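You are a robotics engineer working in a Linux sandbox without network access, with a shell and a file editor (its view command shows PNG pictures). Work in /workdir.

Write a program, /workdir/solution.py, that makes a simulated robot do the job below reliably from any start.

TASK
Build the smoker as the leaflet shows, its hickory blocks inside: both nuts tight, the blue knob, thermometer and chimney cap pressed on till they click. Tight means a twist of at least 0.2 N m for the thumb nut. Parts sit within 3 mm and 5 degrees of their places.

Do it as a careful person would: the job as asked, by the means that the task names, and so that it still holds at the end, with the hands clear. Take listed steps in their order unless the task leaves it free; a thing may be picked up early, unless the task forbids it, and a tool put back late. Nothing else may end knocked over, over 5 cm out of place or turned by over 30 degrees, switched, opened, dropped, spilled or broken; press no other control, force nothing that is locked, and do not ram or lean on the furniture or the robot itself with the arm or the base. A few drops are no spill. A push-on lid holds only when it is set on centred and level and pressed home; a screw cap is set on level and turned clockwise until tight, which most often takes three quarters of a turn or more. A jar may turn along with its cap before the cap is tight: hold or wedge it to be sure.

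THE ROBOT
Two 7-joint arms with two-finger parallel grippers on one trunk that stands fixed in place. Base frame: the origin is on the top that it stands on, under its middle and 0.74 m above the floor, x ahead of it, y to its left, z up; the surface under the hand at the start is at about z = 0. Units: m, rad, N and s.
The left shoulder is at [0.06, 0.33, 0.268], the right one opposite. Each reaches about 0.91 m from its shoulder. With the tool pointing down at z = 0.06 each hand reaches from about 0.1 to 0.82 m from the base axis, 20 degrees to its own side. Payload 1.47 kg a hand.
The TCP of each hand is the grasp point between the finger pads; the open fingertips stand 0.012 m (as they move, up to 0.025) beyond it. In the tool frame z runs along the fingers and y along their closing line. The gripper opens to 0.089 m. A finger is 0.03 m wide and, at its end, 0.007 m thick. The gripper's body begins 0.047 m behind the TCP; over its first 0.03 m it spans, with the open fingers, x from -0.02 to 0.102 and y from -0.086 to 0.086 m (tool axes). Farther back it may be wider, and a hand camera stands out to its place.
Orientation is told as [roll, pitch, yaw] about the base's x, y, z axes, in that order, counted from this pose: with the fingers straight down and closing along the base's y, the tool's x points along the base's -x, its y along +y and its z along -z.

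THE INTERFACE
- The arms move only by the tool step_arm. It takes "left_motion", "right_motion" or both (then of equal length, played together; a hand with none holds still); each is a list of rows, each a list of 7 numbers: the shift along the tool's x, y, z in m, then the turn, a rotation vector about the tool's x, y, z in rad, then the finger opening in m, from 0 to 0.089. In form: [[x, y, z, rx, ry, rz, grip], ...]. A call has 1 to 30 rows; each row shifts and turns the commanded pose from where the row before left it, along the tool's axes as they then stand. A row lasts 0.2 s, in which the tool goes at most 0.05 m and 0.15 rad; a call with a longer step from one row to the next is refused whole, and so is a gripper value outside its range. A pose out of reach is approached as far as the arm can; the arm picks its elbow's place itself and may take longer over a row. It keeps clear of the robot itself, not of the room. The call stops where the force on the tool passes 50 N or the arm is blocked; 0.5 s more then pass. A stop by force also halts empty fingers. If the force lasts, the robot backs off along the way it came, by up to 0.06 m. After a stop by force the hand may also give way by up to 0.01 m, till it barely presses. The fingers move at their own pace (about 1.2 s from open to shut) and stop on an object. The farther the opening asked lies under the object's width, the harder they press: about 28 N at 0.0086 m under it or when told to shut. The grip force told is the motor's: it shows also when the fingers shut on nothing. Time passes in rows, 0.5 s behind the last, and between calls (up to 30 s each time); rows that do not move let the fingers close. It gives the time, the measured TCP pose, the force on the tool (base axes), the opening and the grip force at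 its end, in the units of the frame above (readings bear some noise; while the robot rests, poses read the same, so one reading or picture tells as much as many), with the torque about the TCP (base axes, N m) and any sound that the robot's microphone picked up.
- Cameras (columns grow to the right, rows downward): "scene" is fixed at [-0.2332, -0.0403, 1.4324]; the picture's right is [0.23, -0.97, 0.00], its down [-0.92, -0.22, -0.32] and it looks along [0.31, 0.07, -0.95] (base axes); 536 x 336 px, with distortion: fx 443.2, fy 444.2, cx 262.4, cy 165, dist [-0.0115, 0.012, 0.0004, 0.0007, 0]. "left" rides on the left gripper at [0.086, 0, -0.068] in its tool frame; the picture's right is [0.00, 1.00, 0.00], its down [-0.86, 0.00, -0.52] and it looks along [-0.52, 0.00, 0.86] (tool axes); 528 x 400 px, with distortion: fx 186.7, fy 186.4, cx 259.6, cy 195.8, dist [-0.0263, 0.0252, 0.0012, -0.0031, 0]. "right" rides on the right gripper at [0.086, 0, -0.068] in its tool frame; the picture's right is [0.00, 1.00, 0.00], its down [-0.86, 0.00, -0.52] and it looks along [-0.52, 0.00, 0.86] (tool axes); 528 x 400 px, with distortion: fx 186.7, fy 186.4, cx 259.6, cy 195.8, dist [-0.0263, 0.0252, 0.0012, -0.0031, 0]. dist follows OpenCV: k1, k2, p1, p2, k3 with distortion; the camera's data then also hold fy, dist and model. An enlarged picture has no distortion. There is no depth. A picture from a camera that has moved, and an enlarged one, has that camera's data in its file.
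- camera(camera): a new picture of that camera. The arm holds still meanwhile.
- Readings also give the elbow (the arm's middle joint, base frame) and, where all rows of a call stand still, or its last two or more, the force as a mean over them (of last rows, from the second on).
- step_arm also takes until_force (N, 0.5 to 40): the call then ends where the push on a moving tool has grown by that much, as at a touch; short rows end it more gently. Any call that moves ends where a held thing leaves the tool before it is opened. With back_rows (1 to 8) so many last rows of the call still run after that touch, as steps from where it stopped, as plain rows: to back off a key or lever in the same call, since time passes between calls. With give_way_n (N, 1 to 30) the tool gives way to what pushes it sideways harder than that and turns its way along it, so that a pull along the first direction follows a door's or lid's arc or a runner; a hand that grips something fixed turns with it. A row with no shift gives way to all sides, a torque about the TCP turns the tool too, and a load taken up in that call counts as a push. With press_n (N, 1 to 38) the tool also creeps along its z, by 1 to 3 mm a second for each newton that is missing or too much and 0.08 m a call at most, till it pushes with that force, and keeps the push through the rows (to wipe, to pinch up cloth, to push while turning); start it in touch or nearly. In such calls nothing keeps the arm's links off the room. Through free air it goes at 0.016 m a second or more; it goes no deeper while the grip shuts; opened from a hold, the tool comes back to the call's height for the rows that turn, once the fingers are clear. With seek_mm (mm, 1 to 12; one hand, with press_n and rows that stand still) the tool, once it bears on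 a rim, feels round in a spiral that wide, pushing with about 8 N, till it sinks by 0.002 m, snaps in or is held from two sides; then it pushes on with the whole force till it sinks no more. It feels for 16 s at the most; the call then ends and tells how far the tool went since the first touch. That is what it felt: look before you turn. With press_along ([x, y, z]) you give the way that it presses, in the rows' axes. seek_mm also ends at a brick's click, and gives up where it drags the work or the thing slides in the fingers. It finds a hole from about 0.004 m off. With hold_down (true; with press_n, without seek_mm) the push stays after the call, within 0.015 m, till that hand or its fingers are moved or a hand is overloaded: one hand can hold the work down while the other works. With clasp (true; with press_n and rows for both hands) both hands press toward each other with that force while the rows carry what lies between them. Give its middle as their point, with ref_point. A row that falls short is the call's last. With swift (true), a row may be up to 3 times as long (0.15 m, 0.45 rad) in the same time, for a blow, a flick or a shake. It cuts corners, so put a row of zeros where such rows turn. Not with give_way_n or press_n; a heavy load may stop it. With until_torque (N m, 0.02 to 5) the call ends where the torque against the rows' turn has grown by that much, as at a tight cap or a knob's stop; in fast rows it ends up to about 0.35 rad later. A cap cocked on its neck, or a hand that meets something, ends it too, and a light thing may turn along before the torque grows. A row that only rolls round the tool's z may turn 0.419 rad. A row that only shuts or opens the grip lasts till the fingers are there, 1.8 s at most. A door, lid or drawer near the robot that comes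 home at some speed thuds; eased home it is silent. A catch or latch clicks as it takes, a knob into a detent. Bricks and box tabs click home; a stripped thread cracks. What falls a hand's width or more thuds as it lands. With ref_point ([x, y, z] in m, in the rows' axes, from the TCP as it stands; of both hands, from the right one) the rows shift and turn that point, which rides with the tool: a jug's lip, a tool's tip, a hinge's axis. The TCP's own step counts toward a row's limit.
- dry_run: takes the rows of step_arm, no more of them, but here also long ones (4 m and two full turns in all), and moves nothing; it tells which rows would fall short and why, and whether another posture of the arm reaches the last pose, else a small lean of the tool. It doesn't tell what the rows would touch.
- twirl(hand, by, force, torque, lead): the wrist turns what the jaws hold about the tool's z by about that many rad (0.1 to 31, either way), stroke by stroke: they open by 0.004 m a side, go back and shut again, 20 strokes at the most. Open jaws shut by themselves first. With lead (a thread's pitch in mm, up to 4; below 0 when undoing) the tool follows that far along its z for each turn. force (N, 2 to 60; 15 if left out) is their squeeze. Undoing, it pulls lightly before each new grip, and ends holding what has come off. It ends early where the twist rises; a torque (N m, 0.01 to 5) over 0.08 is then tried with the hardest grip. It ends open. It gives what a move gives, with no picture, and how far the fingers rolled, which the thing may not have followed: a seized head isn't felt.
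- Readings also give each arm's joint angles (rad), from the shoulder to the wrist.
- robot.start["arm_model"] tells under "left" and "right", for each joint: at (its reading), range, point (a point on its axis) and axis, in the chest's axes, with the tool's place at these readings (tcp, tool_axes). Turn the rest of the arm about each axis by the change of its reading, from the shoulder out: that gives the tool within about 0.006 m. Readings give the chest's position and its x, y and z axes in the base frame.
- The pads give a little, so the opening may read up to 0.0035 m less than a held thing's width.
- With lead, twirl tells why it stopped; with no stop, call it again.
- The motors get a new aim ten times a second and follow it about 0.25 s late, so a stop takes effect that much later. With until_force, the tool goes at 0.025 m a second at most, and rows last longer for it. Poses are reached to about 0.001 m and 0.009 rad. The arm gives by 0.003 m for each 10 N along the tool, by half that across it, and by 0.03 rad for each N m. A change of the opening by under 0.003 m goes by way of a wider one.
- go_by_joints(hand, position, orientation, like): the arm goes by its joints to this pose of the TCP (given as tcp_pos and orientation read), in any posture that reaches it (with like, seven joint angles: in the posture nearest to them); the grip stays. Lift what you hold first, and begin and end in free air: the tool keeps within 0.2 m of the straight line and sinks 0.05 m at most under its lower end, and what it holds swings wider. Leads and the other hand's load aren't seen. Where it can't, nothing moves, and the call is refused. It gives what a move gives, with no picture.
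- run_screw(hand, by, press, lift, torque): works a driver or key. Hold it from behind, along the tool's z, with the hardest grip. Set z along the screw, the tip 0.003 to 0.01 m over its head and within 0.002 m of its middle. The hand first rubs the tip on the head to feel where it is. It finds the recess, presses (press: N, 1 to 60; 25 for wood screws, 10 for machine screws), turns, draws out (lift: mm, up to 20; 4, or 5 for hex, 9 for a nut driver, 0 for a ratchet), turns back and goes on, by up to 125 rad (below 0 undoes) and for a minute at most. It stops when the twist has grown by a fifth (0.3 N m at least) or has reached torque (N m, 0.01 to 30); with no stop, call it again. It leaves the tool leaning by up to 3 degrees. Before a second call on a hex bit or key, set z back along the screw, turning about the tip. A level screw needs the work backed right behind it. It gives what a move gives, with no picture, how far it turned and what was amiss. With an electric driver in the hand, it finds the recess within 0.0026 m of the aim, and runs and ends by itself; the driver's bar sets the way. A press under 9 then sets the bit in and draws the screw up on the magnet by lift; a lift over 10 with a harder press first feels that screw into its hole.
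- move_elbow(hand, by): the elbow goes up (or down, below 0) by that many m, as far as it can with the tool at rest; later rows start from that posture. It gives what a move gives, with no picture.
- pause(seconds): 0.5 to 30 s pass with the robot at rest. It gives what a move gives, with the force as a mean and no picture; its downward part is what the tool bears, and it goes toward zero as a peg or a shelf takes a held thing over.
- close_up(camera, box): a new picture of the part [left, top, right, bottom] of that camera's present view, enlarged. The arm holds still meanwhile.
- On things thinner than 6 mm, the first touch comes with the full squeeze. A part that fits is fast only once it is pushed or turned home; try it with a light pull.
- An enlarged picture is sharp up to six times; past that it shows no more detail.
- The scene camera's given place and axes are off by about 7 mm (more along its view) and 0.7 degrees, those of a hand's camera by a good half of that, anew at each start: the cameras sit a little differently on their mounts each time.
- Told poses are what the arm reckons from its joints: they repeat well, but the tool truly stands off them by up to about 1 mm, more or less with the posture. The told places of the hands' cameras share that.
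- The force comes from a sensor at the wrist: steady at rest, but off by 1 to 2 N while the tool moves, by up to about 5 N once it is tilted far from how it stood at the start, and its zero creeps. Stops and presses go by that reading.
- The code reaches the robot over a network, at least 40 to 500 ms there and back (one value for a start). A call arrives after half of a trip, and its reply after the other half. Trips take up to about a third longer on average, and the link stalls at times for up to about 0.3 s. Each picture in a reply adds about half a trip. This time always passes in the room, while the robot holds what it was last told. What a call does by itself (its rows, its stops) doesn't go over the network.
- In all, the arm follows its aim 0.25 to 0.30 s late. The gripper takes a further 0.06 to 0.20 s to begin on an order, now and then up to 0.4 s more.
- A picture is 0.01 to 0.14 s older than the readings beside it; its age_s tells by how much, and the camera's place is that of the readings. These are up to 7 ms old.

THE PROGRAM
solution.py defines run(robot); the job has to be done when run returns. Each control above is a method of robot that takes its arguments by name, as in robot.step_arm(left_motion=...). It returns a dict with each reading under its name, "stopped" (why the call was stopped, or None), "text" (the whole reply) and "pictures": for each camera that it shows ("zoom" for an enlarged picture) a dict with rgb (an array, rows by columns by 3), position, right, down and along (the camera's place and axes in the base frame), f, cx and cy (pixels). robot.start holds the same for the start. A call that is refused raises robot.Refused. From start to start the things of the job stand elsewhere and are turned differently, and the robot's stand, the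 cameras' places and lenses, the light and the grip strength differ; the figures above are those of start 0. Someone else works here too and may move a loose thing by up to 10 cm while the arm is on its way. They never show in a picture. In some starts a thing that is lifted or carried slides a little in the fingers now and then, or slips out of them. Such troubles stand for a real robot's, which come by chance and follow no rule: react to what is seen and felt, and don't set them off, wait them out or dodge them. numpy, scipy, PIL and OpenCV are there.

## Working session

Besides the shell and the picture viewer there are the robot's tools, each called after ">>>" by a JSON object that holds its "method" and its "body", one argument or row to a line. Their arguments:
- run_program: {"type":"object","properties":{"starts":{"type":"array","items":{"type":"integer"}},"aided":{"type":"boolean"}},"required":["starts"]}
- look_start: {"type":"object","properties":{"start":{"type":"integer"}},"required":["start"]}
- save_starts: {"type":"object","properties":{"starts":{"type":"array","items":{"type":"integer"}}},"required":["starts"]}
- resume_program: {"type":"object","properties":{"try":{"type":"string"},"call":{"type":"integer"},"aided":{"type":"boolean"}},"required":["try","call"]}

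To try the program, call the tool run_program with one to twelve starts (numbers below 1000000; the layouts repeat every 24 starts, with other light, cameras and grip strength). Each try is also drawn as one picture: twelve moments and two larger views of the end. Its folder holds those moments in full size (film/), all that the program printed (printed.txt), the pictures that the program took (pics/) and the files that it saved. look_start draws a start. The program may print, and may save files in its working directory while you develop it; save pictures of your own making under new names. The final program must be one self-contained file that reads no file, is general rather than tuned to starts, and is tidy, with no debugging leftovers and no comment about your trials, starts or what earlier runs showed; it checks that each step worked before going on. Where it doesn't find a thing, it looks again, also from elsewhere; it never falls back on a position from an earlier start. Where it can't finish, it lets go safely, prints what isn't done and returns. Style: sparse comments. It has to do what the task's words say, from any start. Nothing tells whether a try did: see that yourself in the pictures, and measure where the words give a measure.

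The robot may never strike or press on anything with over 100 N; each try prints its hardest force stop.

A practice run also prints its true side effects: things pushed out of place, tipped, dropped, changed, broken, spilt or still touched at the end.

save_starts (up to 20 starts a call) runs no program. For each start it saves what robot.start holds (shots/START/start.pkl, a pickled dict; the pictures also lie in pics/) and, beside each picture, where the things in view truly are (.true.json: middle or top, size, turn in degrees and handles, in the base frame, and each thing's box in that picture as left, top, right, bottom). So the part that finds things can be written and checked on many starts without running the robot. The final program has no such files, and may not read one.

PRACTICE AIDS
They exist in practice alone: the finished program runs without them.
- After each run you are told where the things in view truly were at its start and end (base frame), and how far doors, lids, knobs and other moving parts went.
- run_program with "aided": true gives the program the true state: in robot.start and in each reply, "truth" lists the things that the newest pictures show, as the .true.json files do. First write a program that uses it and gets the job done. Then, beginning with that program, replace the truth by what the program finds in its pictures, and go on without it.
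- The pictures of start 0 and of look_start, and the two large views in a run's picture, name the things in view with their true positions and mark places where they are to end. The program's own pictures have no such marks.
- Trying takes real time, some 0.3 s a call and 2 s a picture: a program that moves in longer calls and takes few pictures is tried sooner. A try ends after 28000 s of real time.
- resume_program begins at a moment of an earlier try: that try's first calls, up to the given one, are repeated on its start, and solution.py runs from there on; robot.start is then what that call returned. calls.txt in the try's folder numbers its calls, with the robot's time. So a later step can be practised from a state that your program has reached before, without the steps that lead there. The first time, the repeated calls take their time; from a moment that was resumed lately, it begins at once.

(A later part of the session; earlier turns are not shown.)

```bash
cd /workdir; cat src/d_view.py src/e_find.py
```

```text
# ---------------------------------------------------------------- fitting shapes to pictures

class View:
    """A picture without distortion, its camera's pose, and the things (shape, pose) that hide parts of it."""

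    def __init__(self, picture, T, blinds=(), wood=None):
        self.f = np.array([picture["f"], picture.get("fy", picture["f"])])
        self.centre = np.array([picture["cx"], picture["cy"]]) - PIXEL_SHIFT
        self.T, self.blinds, self.wood = T, list(blinds), wood
        self.rgb = np.ascontiguousarray(picture["rgb"], np.uint8)
        self.size = np.array(self.rgb.shape[1::-1])
        if picture.get("dist") is not None:
            K = np.array([[self.f[0], 0, self.centre[0]], [0, self.f[1], self.centre[1]], [0, 0, 1]])
            maps = cv2.initUndistortRectifyMap(K, np.array(picture["dist"], float), None, K,
                                               tuple(self.size.tolist()), cv2.CV_32FC1)
            self.rgb = cv2.remap(self.rgb, *maps, cv2.INTER_CUBIC, borderMode=cv2.BORDER_REPLICATE)
        # Brightness, redness and yellowness, on a log scale so that exposure drops out of differences.
        mix = np.float32([[0.33, 0.34, 0.33], [1.2, -1.2, 0], [0.5, 0.5, -1]])
        self.tone = cv2.GaussianBlur(np.log(self.rgb + np.float32(25)) @ mix.T, (0, 0), 0.6)

    def project(self, points):
        q = apply(inv(self.T), points)
        depth = np.maximum(q[..., 2], 1e-3)
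        return q[..., :2] / depth[..., None] * self.f + self.centre, depth

    def shows(self, points, others=()):
        uv, _ = self.project(points)
        seen = ((uv > 2) & (uv < self.size - 3)).all(1)
        for shape, T in [*self.blinds, *others]:
            back = inv(T)
            seen[seen] = ~shape.hides(apply(back, points[seen]), apply(back, self.T[:3, 3]))
        return seen

    def tones(self, uv):
        return cv2.remap(self.tone, uv.astype(np.float32), None, cv2.INTER_LINEAR, borderMode=cv2.BORDER_REPLICATE)


class Traces:
    """For each visible edge point of a shape, the picture's edges that cross its normal nearby."""

    def __init__(self, view, shape, T, reach, others=()):
        points, tangents = shape.edges_from(apply(inv(T), view.T[:3, 3]))
        uv, depth = view.project(apply(T, points))
        along = (view.project(apply(T, points + tangents * 1e-4))[0] - uv) / 1e-4
        scale = view.f[0] / depth
        keep = view.shows(apply(T, points), others) & (norm(along) > 0.25 * scale)
        self.view, self.points, self.scale = view, points[keep], scale[keep]
        if not keep.any():
            return
        uv, along = uv[keep], along[keep] / norm(along[keep])[:, None]
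        self.normals = along[:, ::-1] * [1, -1]
        zoom = np.median(self.scale)
        steps = np.arange(-int(reach * zoom) - 5, int(reach * zoom) + 6)
        lines = uv[:, None] + steps[:, None] * self.normals[:, None]
        spread = np.clip(0.3 * MM * zoom, 0.6, 1.5)
        profile = sum(view.tones(lines + k * spread * along[:, None]) for k in range(-2, 3)) / 5
        blur = np.clip(0.15 * MM * zoom, 0.6, 1.4)
        slope = norm(ndimage.gaussian_filter1d(profile, blur, axis=1, order=1)) * np.hypot(blur, 0.8)
        left, mid, right = slope[:, :-2], slope[:, 1:-1], slope[:, 2:]
        peaks = np.where((mid > left) & (mid >= right), mid, 0)
        places = steps[1:-1] + np.clip((right - left) / np.maximum(2 * (2 * mid - left - right), 1e-6), -0.5, 0.5)
        best = np.argsort(-peaks, axis=1)[:, :10]
        strength = np.take_along_axis(peaks, best, 1)
        self.weights = strength ** 3 / (strength ** 3 + 0.016 ** 3) * (0.7 + 0.3 * strength / (strength + 0.06))
        self.places = np.take_along_axis(places, best, 1) + (uv * self.normals).sum(1)[:, None]

    def expected(self, T):
        return (self.view.project(apply(T, self.points))[0] * self.normals).sum(1)

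    def slopes(self, T):
        here = self.expected(T)
        return np.stack([(self.expected(T @ twist(step)) - here) / 1e-5 for step in np.eye(6) * 1e-5], 1)

    def matches(self, T, blur):
        """Each point's distance to its likely edge (px), that edge's support, and the tolerance used (px)."""
        sigma = np.maximum(blur * self.scale, 0.7)
        off = self.places - self.expected(T)[:, None]
        near = self.weights * np.exp(-0.5 * (off / sigma[:, None]) ** 2)
        return (near * off).sum(1) / (near.sum(1) + 1e-9), near.max(1), sigma

    def scores(self, T, moves, blur):
        """The support for each of many small moves of the shape."""
        shifts = np.rint(2 * self.slopes(T) @ moves.T).astype(int)
        span = abs(shifts).max()
        off = (self.places - self.expected(T)[:, None])[:, :, None] - np.arange(-span, span + 1) / 2
        sigma = np.maximum(blur * self.scale, 0.7)[:, None, None]
        table = (self.weights[:, :, None] * np.exp(-0.5 * (off / sigma) ** 2)).max(1)
        return np.take_along_axis(table, shifts + span, 1).sum(0)


def trace(views, shape, T, reach, others=()):
    found = (Traces(view, shape, T, reach, others) for view in views)
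    return [t for t in found if len(t.points)]


def slide(shape, T, views, reach, turn, others=(), axes=np.eye(3)):
    """The best pose among shifts (up to reach) along the first two axes and turns about the third."""
    radius = norm(shape.points @ axes[:2].T).max()
    step = max(reach / 8, 0.3 * MM)
    shifts = np.arange(-8, 9) * reach / 8
    turns = np.linspace(-turn, turn, 2 * min(int(np.ceil(turn * radius / step)), 7) + 1)
    grid = np.stack(np.meshgrid(shifts, shifts, turns), -1).reshape(-1, 3)
    moves = np.c_[grid[:, :2] @ axes[:2], grid[:, 2:] * axes[2]]
    traces = trace(views, shape, T, 1.2 * reach + turn * radius, others)
    if not traces:
        return T
    return T @ twist(moves[np.argmax(sum(t.scores(T, moves, 0.7 * step) for t in traces))])


def settle(shape, T, views, freedom, others=(), blurs=(0.6, 0.3, 0.15)):
    """Draws a nearly right pose onto the edges; freedom is the spread allowed for each of its six parts."""
    start, freedom = T, np.maximum(freedom, 1e-7)
    for blur in np.array(blurs) * MM:
        traces = trace(views, shape, T, 4 * blur, others)
        for _ in range(6):
            H, g = np.diag(freedom ** -2), -untwist(inv(start) @ T) * freedom ** -2
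            for t in traces:
                off, near, sigma = t.matches(T, blur)
                J, weight = t.slopes(T), near / (near + 0.15) / sigma ** 2
                H, g = H + J.T @ (J * weight[:, None]), g + J.T @ (weight * off)
            T = T @ twist(np.linalg.solve(H, g))
    return T


def support(shape, T, views, others=(), blur=0.35 * MM):
    """How well the pictures bear out the shape's edges at this pose, from 0 to 1."""
    near = [t.matches(T, blur)[1] for t in trace(views, shape, T, 3 * blur, others)]
    return sum(n.sum() for n in near) / max(sum(len(n) for n in near), 12)


def calibrate(shape, T, views, guess):
    """A camera's correction from its views all round a part on the table, the part's pose, and each view's support."""
    told, error = [view.T for view in views], np.r_[untwist(guess), 0, 0, 0]
    views = [copy(view) for view in views]

    def corrected(error):
        for view, pose_told in zip(views, told):
            view.T = pose_told @ twist(error[:6])
        return T @ pose(*error[6:8], 0, error[8])

    for reach in (16 * MM, 5 * MM, 2 * MM):
        expected, sightings = corrected(error), []
        for view in views:
            seen = slide(shape, expected, [view], reach, 2.5 * reach)
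            seen = settle(shape, seen, [view], reach * np.array([1, 1, 0.5, 1, 1, 2]), blurs=(1.5, 0.7, 0.3, 0.15))
            points = shape.edges_from(apply(inv(seen), view.T[:3, 3]))[0]
            points = points[view.shows(apply(seen, points))][::8]
            sightings.append((view, points, view.project(apply(seen, points))[0]))

        def misfit(error):
            expected = corrected(error)
            off = [(view.project(apply(expected, points))[0] - uv).ravel() for view, points, uv in sightings]
            return np.concatenate([*off, error / 0.01])

        error = least_squares(misfit, error, loss="soft_l1", x_scale=0.01).x
    found = corrected(error)
    return twist(error[:6]), found, np.array([support(shape, found, [view]) for view in views])


# ---------------------------------------------------------------- searching the table

LYING = np.array([3 * MM, 3 * MM, 0, 0, 0, 0.1])
SEATED = np.array([3 * MM, 3 * MM, MM, 0.02, 0.02, 0.1])
BLURS = (1, 0.5, 0.25, 0.15)


class Chart:
    """A grid of 1 mm cells over a part of the table (rows along x), onto which pictures are laid."""

    def __init__(self, views, low, high, floor=0.0):
        self.views, self.low, self.floor = views, np.array(low), floor
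        self.size = (np.ceil((np.array(high) - low) / MM / 6) * 6).astype(int)
        self.maps = {}

    def laid(self, view, z):
        """The view's tones on the plane at this height, the cells they cover, and how much each counts."""
        coarse = self.low + (np.moveaxis(np.indices(self.size // 6), 0, -1) * 6 + 2.5) * MM
        points = np.dstack([coarse, np.full(coarse.shape[:2], z)]).reshape(-1, 3)
        weight = view.shows(points) * ((view.T[2, 3] - z) / norm(points - view.T[:3, 3])) ** 4
        weight = cv2.erode(weight.reshape(coarse.shape[:2]).astype(np.float32), np.ones((3, 3)))
        column, row, wide, tall = 6 * np.array(cv2.boundingRect(np.uint8(weight > 0)))
        if not wide:
            return None
        K = np.array([[view.f[0], 0, view.centre[0]], [0, view.f[1], view.centre[1]], [0, 0, 1]])
        plane = np.array([[0, MM, self.low[0] + row * MM], [MM, 0, self.low[1] + column * MM], [0, 0, z], [0, 0, 1]])
        soft = cv2.GaussianBlur(view.tone, (0, 0), max(0.01, 0.4 * (view.f[0] * MM / abs(view.T[2, 3] - z) - 1)))
        tones = cv2.warpPerspective(soft, K @ inv(view.T)[:3] @ plane, (int(wide), int(tall)),
                                    flags=cv2.INTER_LINEAR | cv2.WARP_INVERSE_MAP, borderMode=cv2.BORDER_REPLICATE)
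        cells = np.s_[row:row + tall, column:column + wide]
        return tones, cells, cv2.resize(weight, None, fx=6, fy=6)[cells]

    def edges(self, z):
        """Edge strength and (doubled) direction at this height, as complex numbers."""
        if z not in self.maps:
            total, count = np.zeros(self.size, np.complex64), np.full(self.size, 0.02, np.float32)
            for tones, cells, weight in filter(None, (self.laid(view, z) for view in self.views)):
                gx, gy = (cv2.Scharr(tones, -1, *order, scale=1 / 32) for order in ((0, 1), (1, 0)))
                ones = np.ones((1, 3), np.float32)
                double = cv2.transform(gx * gx - gy * gy, ones) + 2j * cv2.transform(gx * gy, ones)
                total[cells] += weight * double / (abs(double) + 0.025 ** 2)
                count[cells] += weight
            self.maps[z] = total / count
        return self.maps[z]

    def candidates(self, kind, number):
        """The poses at which the kind's outline fits best."""
        cell = 3 if kind.radius > 0.09 else 2 if kind.radius > 0.04 else 1
        edges = self.edges(self.floor + kind.level)
        edges = edges.reshape(len(edges) // cell, cell, -1, cell).mean((1, 3))
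        size = [fft.next_fast_len(n + int(kind.radius / MM / cell)) for n in edges.shape]
        spectrum = ndimage.fourier_gaussian(fft.fft2(edges, size), 0.5)
        shape = kind.shape
        level = (abs(shape.points[:, 2] - kind.level) < 1.5 * MM) & (shape.tangents[:, 2] == 0)
        steps = int(PI * kind.radius / MM / cell / 1.5) if kind.period else 1
        best, turns = np.full(edges.shape, -1, np.float32), np.zeros(edges.shape)
        for yaw in np.arange(steps) * PI / steps:
            spots = np.rint(-apply(pose(yaw=yaw), shape.points[level])[:, :2] / MM / cell).astype(int)
            along = apply(pose(yaw=yaw), shape.tangents[level])
            stencil = np.zeros(size, np.complex64)
            np.add.at(stencil, tuple(spots.T), -(along[:, 0] - 1j * along[:, 1]) ** 2 / level.sum())
            score = fft.ifft2(fft.fft2(stencil) * spectrum).real[:len(edges), :edges.shape[1]]
            turns[score > best] = yaw
            best = np.maximum(best, score)
        peaks = np.argwhere(best == ndimage.maximum_filter(best, 9))
        peaks = peaks[np.argsort(-best[tuple(peaks.T)])[:number]]
        return [(best[tuple(peak)], pose(*(self.low + ((peak + 0.5) * cell - 0.5) * MM), self.floor, turns[tuple(peak)]))
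                for peak in peaks]

    def sightings(self, kind):
        """Things of this kind that may be there, each with a score."""
        found = []
        for score, T in self.candidates(kind, 40 if kind in (BLOCK, BAR) else 10):
            views = [view for view in self.views if view.shows(apply(T, kind.face)).mean() > 0.6]
            views = sorted(views, key=lambda view: apart(view.T, T))[:4]
            if views and (doubt := off_colour(kind, T, views)) < 0.6:
                T = right_way_round(kind, T, views)
                found.append((score + support(kind.shape, T, views) - doubt, Thing(kind, T)))
        return found


class Thing:
    def __init__(self, kind, T):
        self.kind, self.shape, self.T = kind, kind.shape, T

    def covers(self, other):
        points = apply(inv(self.T) @ other.T, 0.85 * other.shape.points)
        return (self.shape.heights(points[:, :2]) > 0).any()

    def meets(self, other):
        near = apart(self.T, other.T) < self.kind.radius + other.kind.radius
        return near and (self.covers(other) or other.covers(self))


def both_ways(kind, T):
    return [T, T @ pose(yaw=PI)] if kind.period > PI else [T]


def right_way_round(kind, T, views):
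    fits = [settle(kind.shape, turned, views, LYING, blurs=(1.2, 0.6)) for turned in both_ways(kind, T)]
    return max(fits, key=lambda fit: support(kind.shape, fit, views, blur=0.7 * MM))


def slipped(thing, pads, views):
    """The best fit among the poses that a part can take by sliding down and swinging between the pads."""
    shape, axes = thing.shape, (inv(pads) @ thing.T)[[0, 2, 1], :3]
    freedom = np.r_[2 * MM, 2 * MM, 2 * MM, 0.1 * abs(axes[2, :2]), 0.03] * thing.kind.telling
    fits = []
    for drop in np.arange(0.004, min(shape.top(), 0.04), 0.014):
        for swing in (0, -0.4, 0.4):
            T = raised(pads @ twist([0, 0, 0, 0, swing, 0]) @ inv(pads) @ thing.T, -drop)
            T = slide(shape, slide(shape, T, views, 12 * MM, 0.22, axes=axes), views, 4 * MM, 0.08, axes=axes)
            fits.append(settle(shape, T, views, freedom, blurs=BLURS))
    return max(fits, key=lambda T: support(shape, T, views) - 0.1 * norm(untwist(inv(thing.T) @ T)[3:]))


def wood_tone(views):
    tones = np.vstack([view.tone[::8, ::8].reshape(-1, 3) for view in views])
    wood = np.median(tones[tones[:, 2] >= np.median(tones[:, 2])], 0)
    for _ in range(5):
        wood = np.median(tones[np.argsort(norm((tones - wood)[:, 1:]))[:len(tones) // 3]], 0)
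    return wood


def off_colour(kind, T, views):
    """How unlike this kind of part on the bare table the colours at that place are."""
    turn, radius = np.arange(48) * 2.4, kind.radius + np.linspace(8, 30, 48) * MM
    around = np.c_[radius * np.cos(turn), radius * np.sin(turn), 0 * turn]
    colours = []
    for view in views:
        spots = [points[view.shows(points, [(kind.shape, T)])] for points in (apply(T, kind.face), apply(T, around))]
        if len(spots[0]) > 1 and len(spots[1]) > 4:
            face, ground = (view.tones(view.project(points)[0][None])[0] - view.wood for points in spots)
            ground = np.median(ground[np.argsort(norm(ground[:, 1:]))[:len(ground) // 2]], 0)
            colours.append(np.r_[np.median(face, 0) - ground - kind.colour, ground[1:]])
    hue = 0.08 + 0.2 * norm(kind.colour[1:])
    weight = 0.04 if kind.large else 0.1
    return weight * norm(np.median(colours, 0) / [0.25, hue, hue, 0.12, 0.12]) ** 2 if colours else np.inf
```

```bash
cd /workdir; cat src/f_arm.py src/g_table.py
```

```text
# ---------------------------------------------------------------- the arms

MOUNT = twist([0.0865, 0, -0.068, -0.4255, -0.4255, 1.5285])
PILLAR = Shape().barrel(128, 0, 12).barrel(96, 0, 320).solid(70, 60, 0, 45, x=-75)
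MAST = (Shape().barrel(120, 0, 1500), pose(x=-0.075))


def tip_depth(width):
    return np.sqrt(0.055 ** 2 - (width / 2 - 0.008) ** 2) - 0.0294


@lru_cache(maxsize=None)
def gripper(width_mm):
    """The gripper's shape in the tool frame, and points on it."""
    s, tip, half = Shape(), tip_depth(width_mm * MM) / MM, width_mm / 2
    for side in (-1, 1):
        for across, thick, start, end in ((31, 7.5, 0, 40), (16, 14, 8, 40), (30, 20, 40, 55), (30, 36, 50, 65),
                                          (30, 53, 60, 85)):
            s.solid(across, thick, tip - end, tip - start, y=side * (half + thick / 2))
    s.solid(50, 104, -100, -47, x=5).solid(76, 104, -190, -100).solid(25, 34, -122, -82, x=-45)
    camera = Shape().solid(38, 32, -100, -62, x=91).solid(35, 32, -125, -90, x=55)
    return s, np.vstack([s.skin(), camera.skin()])


class Chain:
    """An arm's kinematics."""

    def __init__(self, model, chest):
        self.rest, self.limits = np.array(model["at"]), np.array(model["range"]).T
        self.points = apply(chest, model["point"])
        axes = np.array(model["axis"]) @ chest[:3, :3].T
        self.axes = axes / norm(axes)[:, None]
        self.tool = chest @ twist([*model["tcp"], *Rotation.from_matrix(np.transpose(model["tool_axes"])).as_rotvec()])
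        self.shoulder = self.points[0]

    def forward(self, q):
        """The tool's pose, and the points and axes of the joints."""
        T, points, axes = np.eye(4), [], []
        for point, axis, angle in zip(self.points, self.axes, q - self.rest):
            points.append(apply(T, point))
            axes.append(T[:3, :3] @ axis)
            turn = twist([0, 0, 0, *(axis * angle)])
            turn[:3, 3] = point - turn[:3, :3] @ point
            T = T @ turn
        return T @ self.tool, np.array(points), np.array(axes)

    def solve(self, T):
        """The posture that reaches this pose with the elbow straight up, or None."""
        wrist = apply(T, [0, 0, -0.25]) - self.shoulder
        bearing, sense = np.arctan2(wrist[1], wrist[0]), self.axes[0, 2]
        if norm(wrist) > 0.74:
            return None
        q = np.array([sense * bearing, 0, 0, 2, 0, 1.2, wrap(sense * (bearing - yaw_of(T)))])
        for _ in range(25):
            now, points, axes = self.forward(q)
            error = np.r_[T[:3, 3] - now[:3, 3], cv2.Rodrigues(T[:3, :3] @ now[:3, :3].T)[0].ravel()]
            if norm(error) < 2e-4:
                q[6] = wrap(q[6])
                return q if self.room(q) > 0.03 else None
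            J = np.delete(np.c_[np.cross(axes, now[:3, 3] - points), axes].T, 2, 1)
            step = np.linalg.solve(J.T @ J + 1e-5 * np.eye(6), J.T @ error)
            q += np.insert(step, 2, 0) / max(1, 2 * abs(step).max())
        return None

    def eased(self, T):
        """The pose moved to where the hand has room to turn: at half reach, and not far round to the side."""
        bearing = np.arctan2(*(T[:2, 3] - self.shoulder[:2])[::-1])
        easy = np.clip(bearing, -1.0, 1.0)
        return pose(*self.shoulder[:2], 0, easy) @ pose(0.36, yaw=-bearing) @ pose(*-T[:2, 3]) @ T

    def room(self, q):
        """How far (rad) the posture is from the joints' limits and from the stretched arm."""
        return min((q - self.limits[0]).min(), (self.limits[1] - q).min(), (q[3] - 0.55) / 2)

    def bones(self, q):
        """Points along the arm, from near the elbow to the fingers and the camera."""
        T, points, _ = self.forward(q)
        stops = [(points[1] + points[3]) / 2, points[3], points[5], points[6], T[:3, 3], apply(T, MOUNT[:3, 3])]
        return np.vstack([np.linspace(a, b, 5) for a, b in zip(stops, stops[1:])])

    def underside(self, q):
        """Points under and ahead of the forearm and the wrist."""
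        bones = self.bones(q)[7:15]
        return np.vstack([bones + [0, 0, -0.06], bones + [0.05, 0, -0.035]])


class Arm:
    def __init__(self, robot, side):
        self.robot, self.side, self.outward = robot, side, 1 if side == "left" else -1
        chest = pose(*robot.start["chest position"])
        chest[:3, :3] = np.transpose(robot.start["chest axes"])
        self.chain = Chain(robot.start["arm_model"][side], chest)
        self.lens = robot.start["pictures"][side]
        self.heard = ""
        self.read(robot.start)
        self.aim, self.opening = self.T, WIDEST
        self.shift, self.correction, self.mount, self.wood = np.eye(4), np.eye(4), MOUNT, None
        self.sittings, self.setbacks = [], []
        self.calibrated = False
        self.load = self.carry = self.hold = self.borne = None

    def read(self, reply):
        self.T = pose(*reply[self.side + "_tcp_pos"])
        self.T[:3, :3] = Rotation.from_euler("xyz", reply[self.side + "_orientation"]).as_matrix() @ DOWN[:3, :3]
        self.q = np.array(reply[self.side + "_joint angles"])
        self.width = reply[self.side + "_grip_width"]
        self.force = np.array(reply[self.side + "_contact_force"])
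        self.stopped, self.text = reply["stopped"], reply["text"]
        self.heard += " ".join(line for line in self.text.splitlines() if line.startswith("heard"))

    def holds(self):
        width = self.carry.grip.width
        return max(width - 3.7 * MM, 1.2 * MM) < self.width < width + 2.5 * MM

    def load_pose(self):
        return self.T @ self.hold

    def rows(self, moves, **options):
        rows = [[*map(float, move), float(self.opening)] for move in moves]
        self.read(self.robot.step_arm(**{self.side + "_motion": rows}, **options))

    def glide(self, T, pace=0.025, **options):
        """Goes straight to a pose; tells whether it got there."""
        whole = untwist(inv(self.aim) @ T)
        n = min(int(max(norm(whole[:3]) / pace, norm(whole[3:]) / 0.1)) + 1, 30)
        self.rows([np.r_[whole[:3] @ twist(whole * k / n)[:3, :3], whole[3:]] / n for k in range(n)], **options)
        if not self.stopped and norm(self.T[:3, 3] - T[:3, 3]) > 5 * MM + 0.5 * MM * options.get("until_force", 0):
            self.stopped = "it fell short"
        if self.stopped:
            gone = apply(inv(self.aim), self.T[:3, 3]) @ whole[:3] / (whole[:3] @ whole[:3] + 1e-12)
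            T = self.aim @ twist(whole * gone) if "until_force" in options else self.T
        self.aim = T
        return not self.stopped

    def hop(self, T, may_split=True):
        """Goes to a pose by the joints; tells whether it got there."""
        posture = self.chain.solve(T)
        if posture is None:
            raise Trouble("a pose is out of reach")
        angles = Rotation.from_matrix((T @ DOWN)[:3, :3]).as_euler("xyz")
        try:
            self.read(self.robot.go_by_joints(hand=self.side, position=T[:3, 3].tolist(), orientation=angles.tolist(),
                                              like=posture.tolist()))
        except self.robot.Refused as refusal:
            log_refusal(self, T, refusal)  #D
            if not may_split:
                raise Trouble(f"the {self.side} arm found no way") from refusal
            halfway = self.chain.forward((self.q + posture) / 2)[0]
            return self.hop(at_height(halfway, max(halfway[2, 3], T[2, 3]) + 0.04), False) and self.hop(T, False)
        self.aim = self.T if self.stopped else T
        return not self.stopped

    def seek(self):
        self.rows(np.zeros((5, 6)), press_n=8, seek_mm=3, press_along=(-self.T[2, :3]).tolist())
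        self.aim = self.T

    def jiggle(self):
        """Circles outward and back with a light push downward."""
        turn = np.linspace(0, 8 * PI, 29)
        radius = 2.5 * MM * np.sin(turn / 8)
        path = np.c_[radius * np.cos(turn), radius * np.sin(turn), 0 * turn] @ self.aim[:3, :3]
        self.rows(np.diff(np.c_[path, 0 * path], axis=0), press_n=3, press_along=(-self.T[2, :3]).tolist())
        self.aim = self.T

    def fingers(self, opening):
        self.opening = opening
        self.rows(np.zeros((2, 6)))

    def correct_camera(self, correction):
        """Takes on a correction of the camera's pose, and ties that pose to the tool's readings."""
        levers = np.vstack([np.c_[-np.eye(2), tool[:2, :3]] for tool, _ in self.sittings])
        offsets = np.concatenate([(camera - tool @ MOUNT)[:2, 3] for tool, camera in self.sittings])
        self.shift = pose(*np.linalg.lstsq(levers[:, :4], offsets, rcond=None)[0][:2])
        told = np.mean([untwist(inv(tool) @ self.shift @ camera) for tool, camera in self.sittings], 0)
        self.correction, self.mount, self.calibrated = correction, twist(told) @ correction, True

    def view(self, box, blinds):
        picture = self.robot.close_up(camera=self.side, box=[int(edge) for edge in box])["pictures"]["zoom"]
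        axes = Rotation.from_matrix(np.c_[picture["right"], picture["down"], picture["along"]])
        T = self.shift @ twist([*picture["position"], *axes.as_rotvec()]) @ self.correction
        if self.calibrated:
            self.T = T @ inv(self.mount)
        else:
            self.sittings.append((self.T, T))
        return View(picture, T, [(gripper(round(self.width / MM))[0], self.T), *blinds], self.wood)

    def view_of(self, points, blinds, margin=8 * MM):
        """An enlarged picture of these points."""
        lens, size = self.lens, np.array(self.lens["rgb"].shape[1::-1])
        seen = apply(inv(self.T @ self.mount), points)
        depth = np.maximum(seen[:, 2:], 0.02)
        uv, rim = seen[:, :2] / depth * lens["f"] + [lens["cx"], lens["cy"]], margin * lens["f"] / depth
        low, high = np.clip((uv - rim).min(0), 0, size), np.clip((uv + rim).max(0), 0, size)
        half = size / 2 * max(((high - low) / size).max(), 0.17)
        middle = np.clip((low + high) / 2, half, size - half)
        return self.view([*(middle - half), *(middle + half)], blinds)


# ---------------------------------------------------------------- what stands where

class Table:
    """The parts, the robot's own pillars, and hills that stand in for everything that is not bare table."""

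    LOW, HIGH, CELL = np.array([-0.12, -0.96]), np.array([0.78, 0.96]), 6 * MM

    def __init__(self, arms):
        self.fixtures = [MAST] + [(PILLAR, pose(*arm.chain.shoulder[:2])) for arm in arms]
        self.loose, self.smoker = [], []
        self.spots = self.LOW + (np.moveaxis(np.indices(np.rint((self.HIGH - self.LOW) / self.CELL).astype(int)), 0, -1)
                                 + 0.5) * self.CELL
        self.hills = np.where(self.spots[..., 0] > 0.62, 0.3, 0.1)
        self.bare, self.elbow_room = np.zeros(self.hills.size, bool), np.zeros(self.hills.shape)

    def solids(self, but=None):
        return [(thing.shape, thing.T) for thing in self.loose + self.smoker if thing is not but]

    def whole(self, base):
        """The shape of the smoker as far as it is built, in the frame of one of its parts."""
        whole = Shape()
        for part in self.smoker:
            whole.add(part.shape, apply(inv(base.T), part.T[:3, 3]))
        return whole

    def move_smoker(self, move):
        for part in self.smoker:
            part.T = move @ part.T

    def missing(self):
        known = [thing.kind for thing in self.loose + self.smoker]
        return [kind for kind in KIT if known.count(kind) < kind.count]

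    def bears(self, thing):
        """Whether the thing lies on the table, with bare top on most sides."""
        turn = np.arange(16) * PI / 8
        around = apply(thing.T, (thing.kind.radius + 0.015) * np.c_[np.cos(turn), np.sin(turn), 0 * turn])
        return (self.over_hills(around) > -0.1).mean() > 0.6

    def enter(self, sightings):
        """Takes in the surest sightings; a sure one replaces what was thought to lie there."""
        fresh = []
        for score, new in 2 * sorted(sightings, key=lambda sighting: -sighting[0]):
            if score < 0.76 or not self.bears(new) or any(new.meets(other) for other in fresh + self.smoker):
                continue
            others = [old for old in self.loose if not new.meets(old)]
            wanted = sum(other.kind is new.kind for other in others + self.smoker) < new.kind.count
            if wanted and (score > 1 or others == self.loose):
                self.loose = others
                (self.smoker if new.kind is FIREBOX else self.loose).append(new)
                fresh.append(new)

    def map_out(self, views):
        points = np.c_[self.spots.reshape(-1, 2), np.zeros(self.hills.size)]
        for view in views:
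            tones = view.tones(view.project(points)[0].reshape(*self.hills.shape, 2)).reshape(-1, 3)
            self.bare |= view.shows(points) & (norm((tones - view.wood)[:, 1:]) < 0.1)
        for shape, T in self.solids() + self.fixtures:
            self.bare |= shape.gaps(apply(inv(T), points)) < 12 * MM
        patches, _ = ndimage.label(ndimage.median_filter(self.bare.reshape(self.hills.shape), 5))
        bare = patches == np.argmax(np.bincount(patches.ravel())[1:]) + 1
        depth = ndimage.distance_transform_edt(~bare) * self.CELL
        self.hills = np.where(bare, 0, np.minimum(0.05 + 2 * depth, 0.3))
        self.elbow_room = ndimage.distance_transform_edt(bare) * self.CELL

    def over_hills(self, points):
        cells = np.clip(((points[:, :2] - self.LOW) / self.CELL).astype(int), 0, np.array(self.hills.shape) - 1)
        hills = self.hills[tuple(cells.T)]
        return np.where(hills > 0, points[:, 2] - hills, 1)

    def gaps(self, points, but=None, enough=0.05):
        """Each point's distance from the parts, and from the margin that the robot keeps around itself."""
        gaps = np.full(len(points), enough)
        for solids, margin in ((self.solids(but), 0), (self.fixtures, 0.015)):
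            for shape, T in solids:
                near = norm(points[:, :2] - T[:2, 3]) < shape.reach() + enough + margin
                near &= points[:, 2] < T[2, 3] + shape.top() + enough + margin
                if near.any():
                    gaps[near] = np.minimum(gaps[near], shape.gaps(apply(inv(T), points[near])) - margin)
        return gaps

    def hidden(self, thing, T, eye):
        """The share of a part at this pose that other things hide from an eye."""
        points = apply(T, thing.shape.points[::5])
        hidden = np.zeros(len(points), bool)
        for shape, place in self.solids(thing) + self.fixtures:
            if apart(place, T) < shape.reach() + 0.12:
                hidden |= shape.hides(apply(inv(place), points), apply(inv(place), eye), MM)
        return hidden.mean()

    def free_spots(self, thing):
        spots = self.spots[::5, ::5][self.elbow_room[::5, ::5] > thing.kind.radius + 0.02]
        room = thing.kind.radius + 0.025
        return spots[self.gaps(np.c_[spots, np.zeros(len(spots))], thing, room) >= room]


class Carry:
    """Who takes a part how, from which of its like poses to which."""

    def __init__(self, arm, grip, lean):
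        self.arm, self.grip, self.lean, self.tool = arm, grip, lean, grip.tool(lean)
        self.cost = grip.cost + abs(lean) * 3 + lean ** 2 * 12
        self.opening = grip.width + 5 * MM
        self.source = self.target = None

    def strain(self, table, thing, T):
        """How awkward it is to have the hand on the part at this pose."""
        tool, chain = T @ self.tool, self.arm.chain
        q = chain.solve(tool)
        if q is None or chain.solve(backed(raised(tool, 0.03), 0.07)) is None:
            return np.inf
        points = apply(tool, gripper(round(self.opening / MM))[1])
        other_shoulder = chain.shoulder[:2] * [1, -1]
        room = min(norm(points[points[:, 2] > 0.11, :2] - other_shoulder).min(initial=1) - 0.125,
                   norm(chain.bones(q)[:15, :2] - other_shoulder).min() - 0.175)
        if room < 0:
            return np.inf
        gap = table.gaps(points, thing, 12 * MM).min() / MM
        into_hills = -table.over_hills(np.vstack([points, chain.underside(q)])).min()
        setbacks = sum(8 - 6 * min(norm(untwist(inv(failed) @ tool)[3:]), 1)
                       for failed in self.arm.setbacks if apart(failed, tool) < 0.07)
        hidden = table.hidden(thing, T, apply(tool, MOUNT[:3, 3]))
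        return (setbacks + 8 * hidden ** 2 + (12 - gap) ** 2 / 30 + 8 * max(1.5 - gap, 0) + 0.1 * abs(q[6])
                + np.clip(into_hills / 0.01, 0, 20) + 8 * max(0.25 - chain.room(q), 0) + 30 * max(0.07 - room, 0))

    def widen(self, table, thing, T):
        """Chooses the opening: as wide as the neighbours of the part allow."""
        for spare in (10, 8, 6, 4.5):
            self.opening = self.grip.width + spare * MM
            if table.gaps(apply(T @ self.tool, gripper(round(self.opening / MM))[1]), thing).min() > 2 * MM:
                break
        return self.opening

    def easiest(self, table, thing, T, turns=None):
        return min(((self.strain(table, thing, T @ turn), T @ turn) for turn in turns or thing.kind.turns),
                   key=lambda option: option[0])


def plan(table, arms, thing, seat, upright):
    """The easiest carry to the seat, or else to a free spot from which the seat can be reached; and which it is."""
    picks, places, best = [], [], (np.inf, None)
    for lean in np.radians([0, 10, -10, 20, -20, 30, -30, 40, -40, 50, -50]):
        for carry in (Carry(arm, grip, lean) for arm in arms for grip in thing.kind.grips):
            if carry.cost > best[0]:
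                continue
            pick, carry.source = carry.easiest(table, thing, thing.T)
            place, carry.target = (np.inf, None) if upright and lean else carry.easiest(table, thing, seat)
            picks.append((carry.cost + pick, carry))
            places.append((carry.cost + place, carry))
            best = min(best, (carry.cost + pick + place, carry), key=lambda option: option[0])
    (pick, first), (place, second) = (min(options, key=lambda option: option[0]) for options in (picks, places))
    if pick + place + 4 < best[0]:
        turns = [pose(yaw=yaw) for yaw in np.arange(12) * PI / 6]
        spots = sorted(table.free_spots(thing), key=lambda spot: 0.3 * norm(spot - thing.T[:2, 3]) + sum(
            abs(norm(spot - carry.arm.chain.shoulder[:2]) - 0.4) for carry in (first, second)))
        for spot in spots[:12]:
            down, T = first.easiest(table, thing, pose(*spot), turns)
            if down + second.easiest(table, thing, T)[0] < 3:
                first.target = T
                return first, False
    if best[0] > 60:
        raise Trouble(f"no hand can get at the {thing.kind.name}")
    return best[1], True
```

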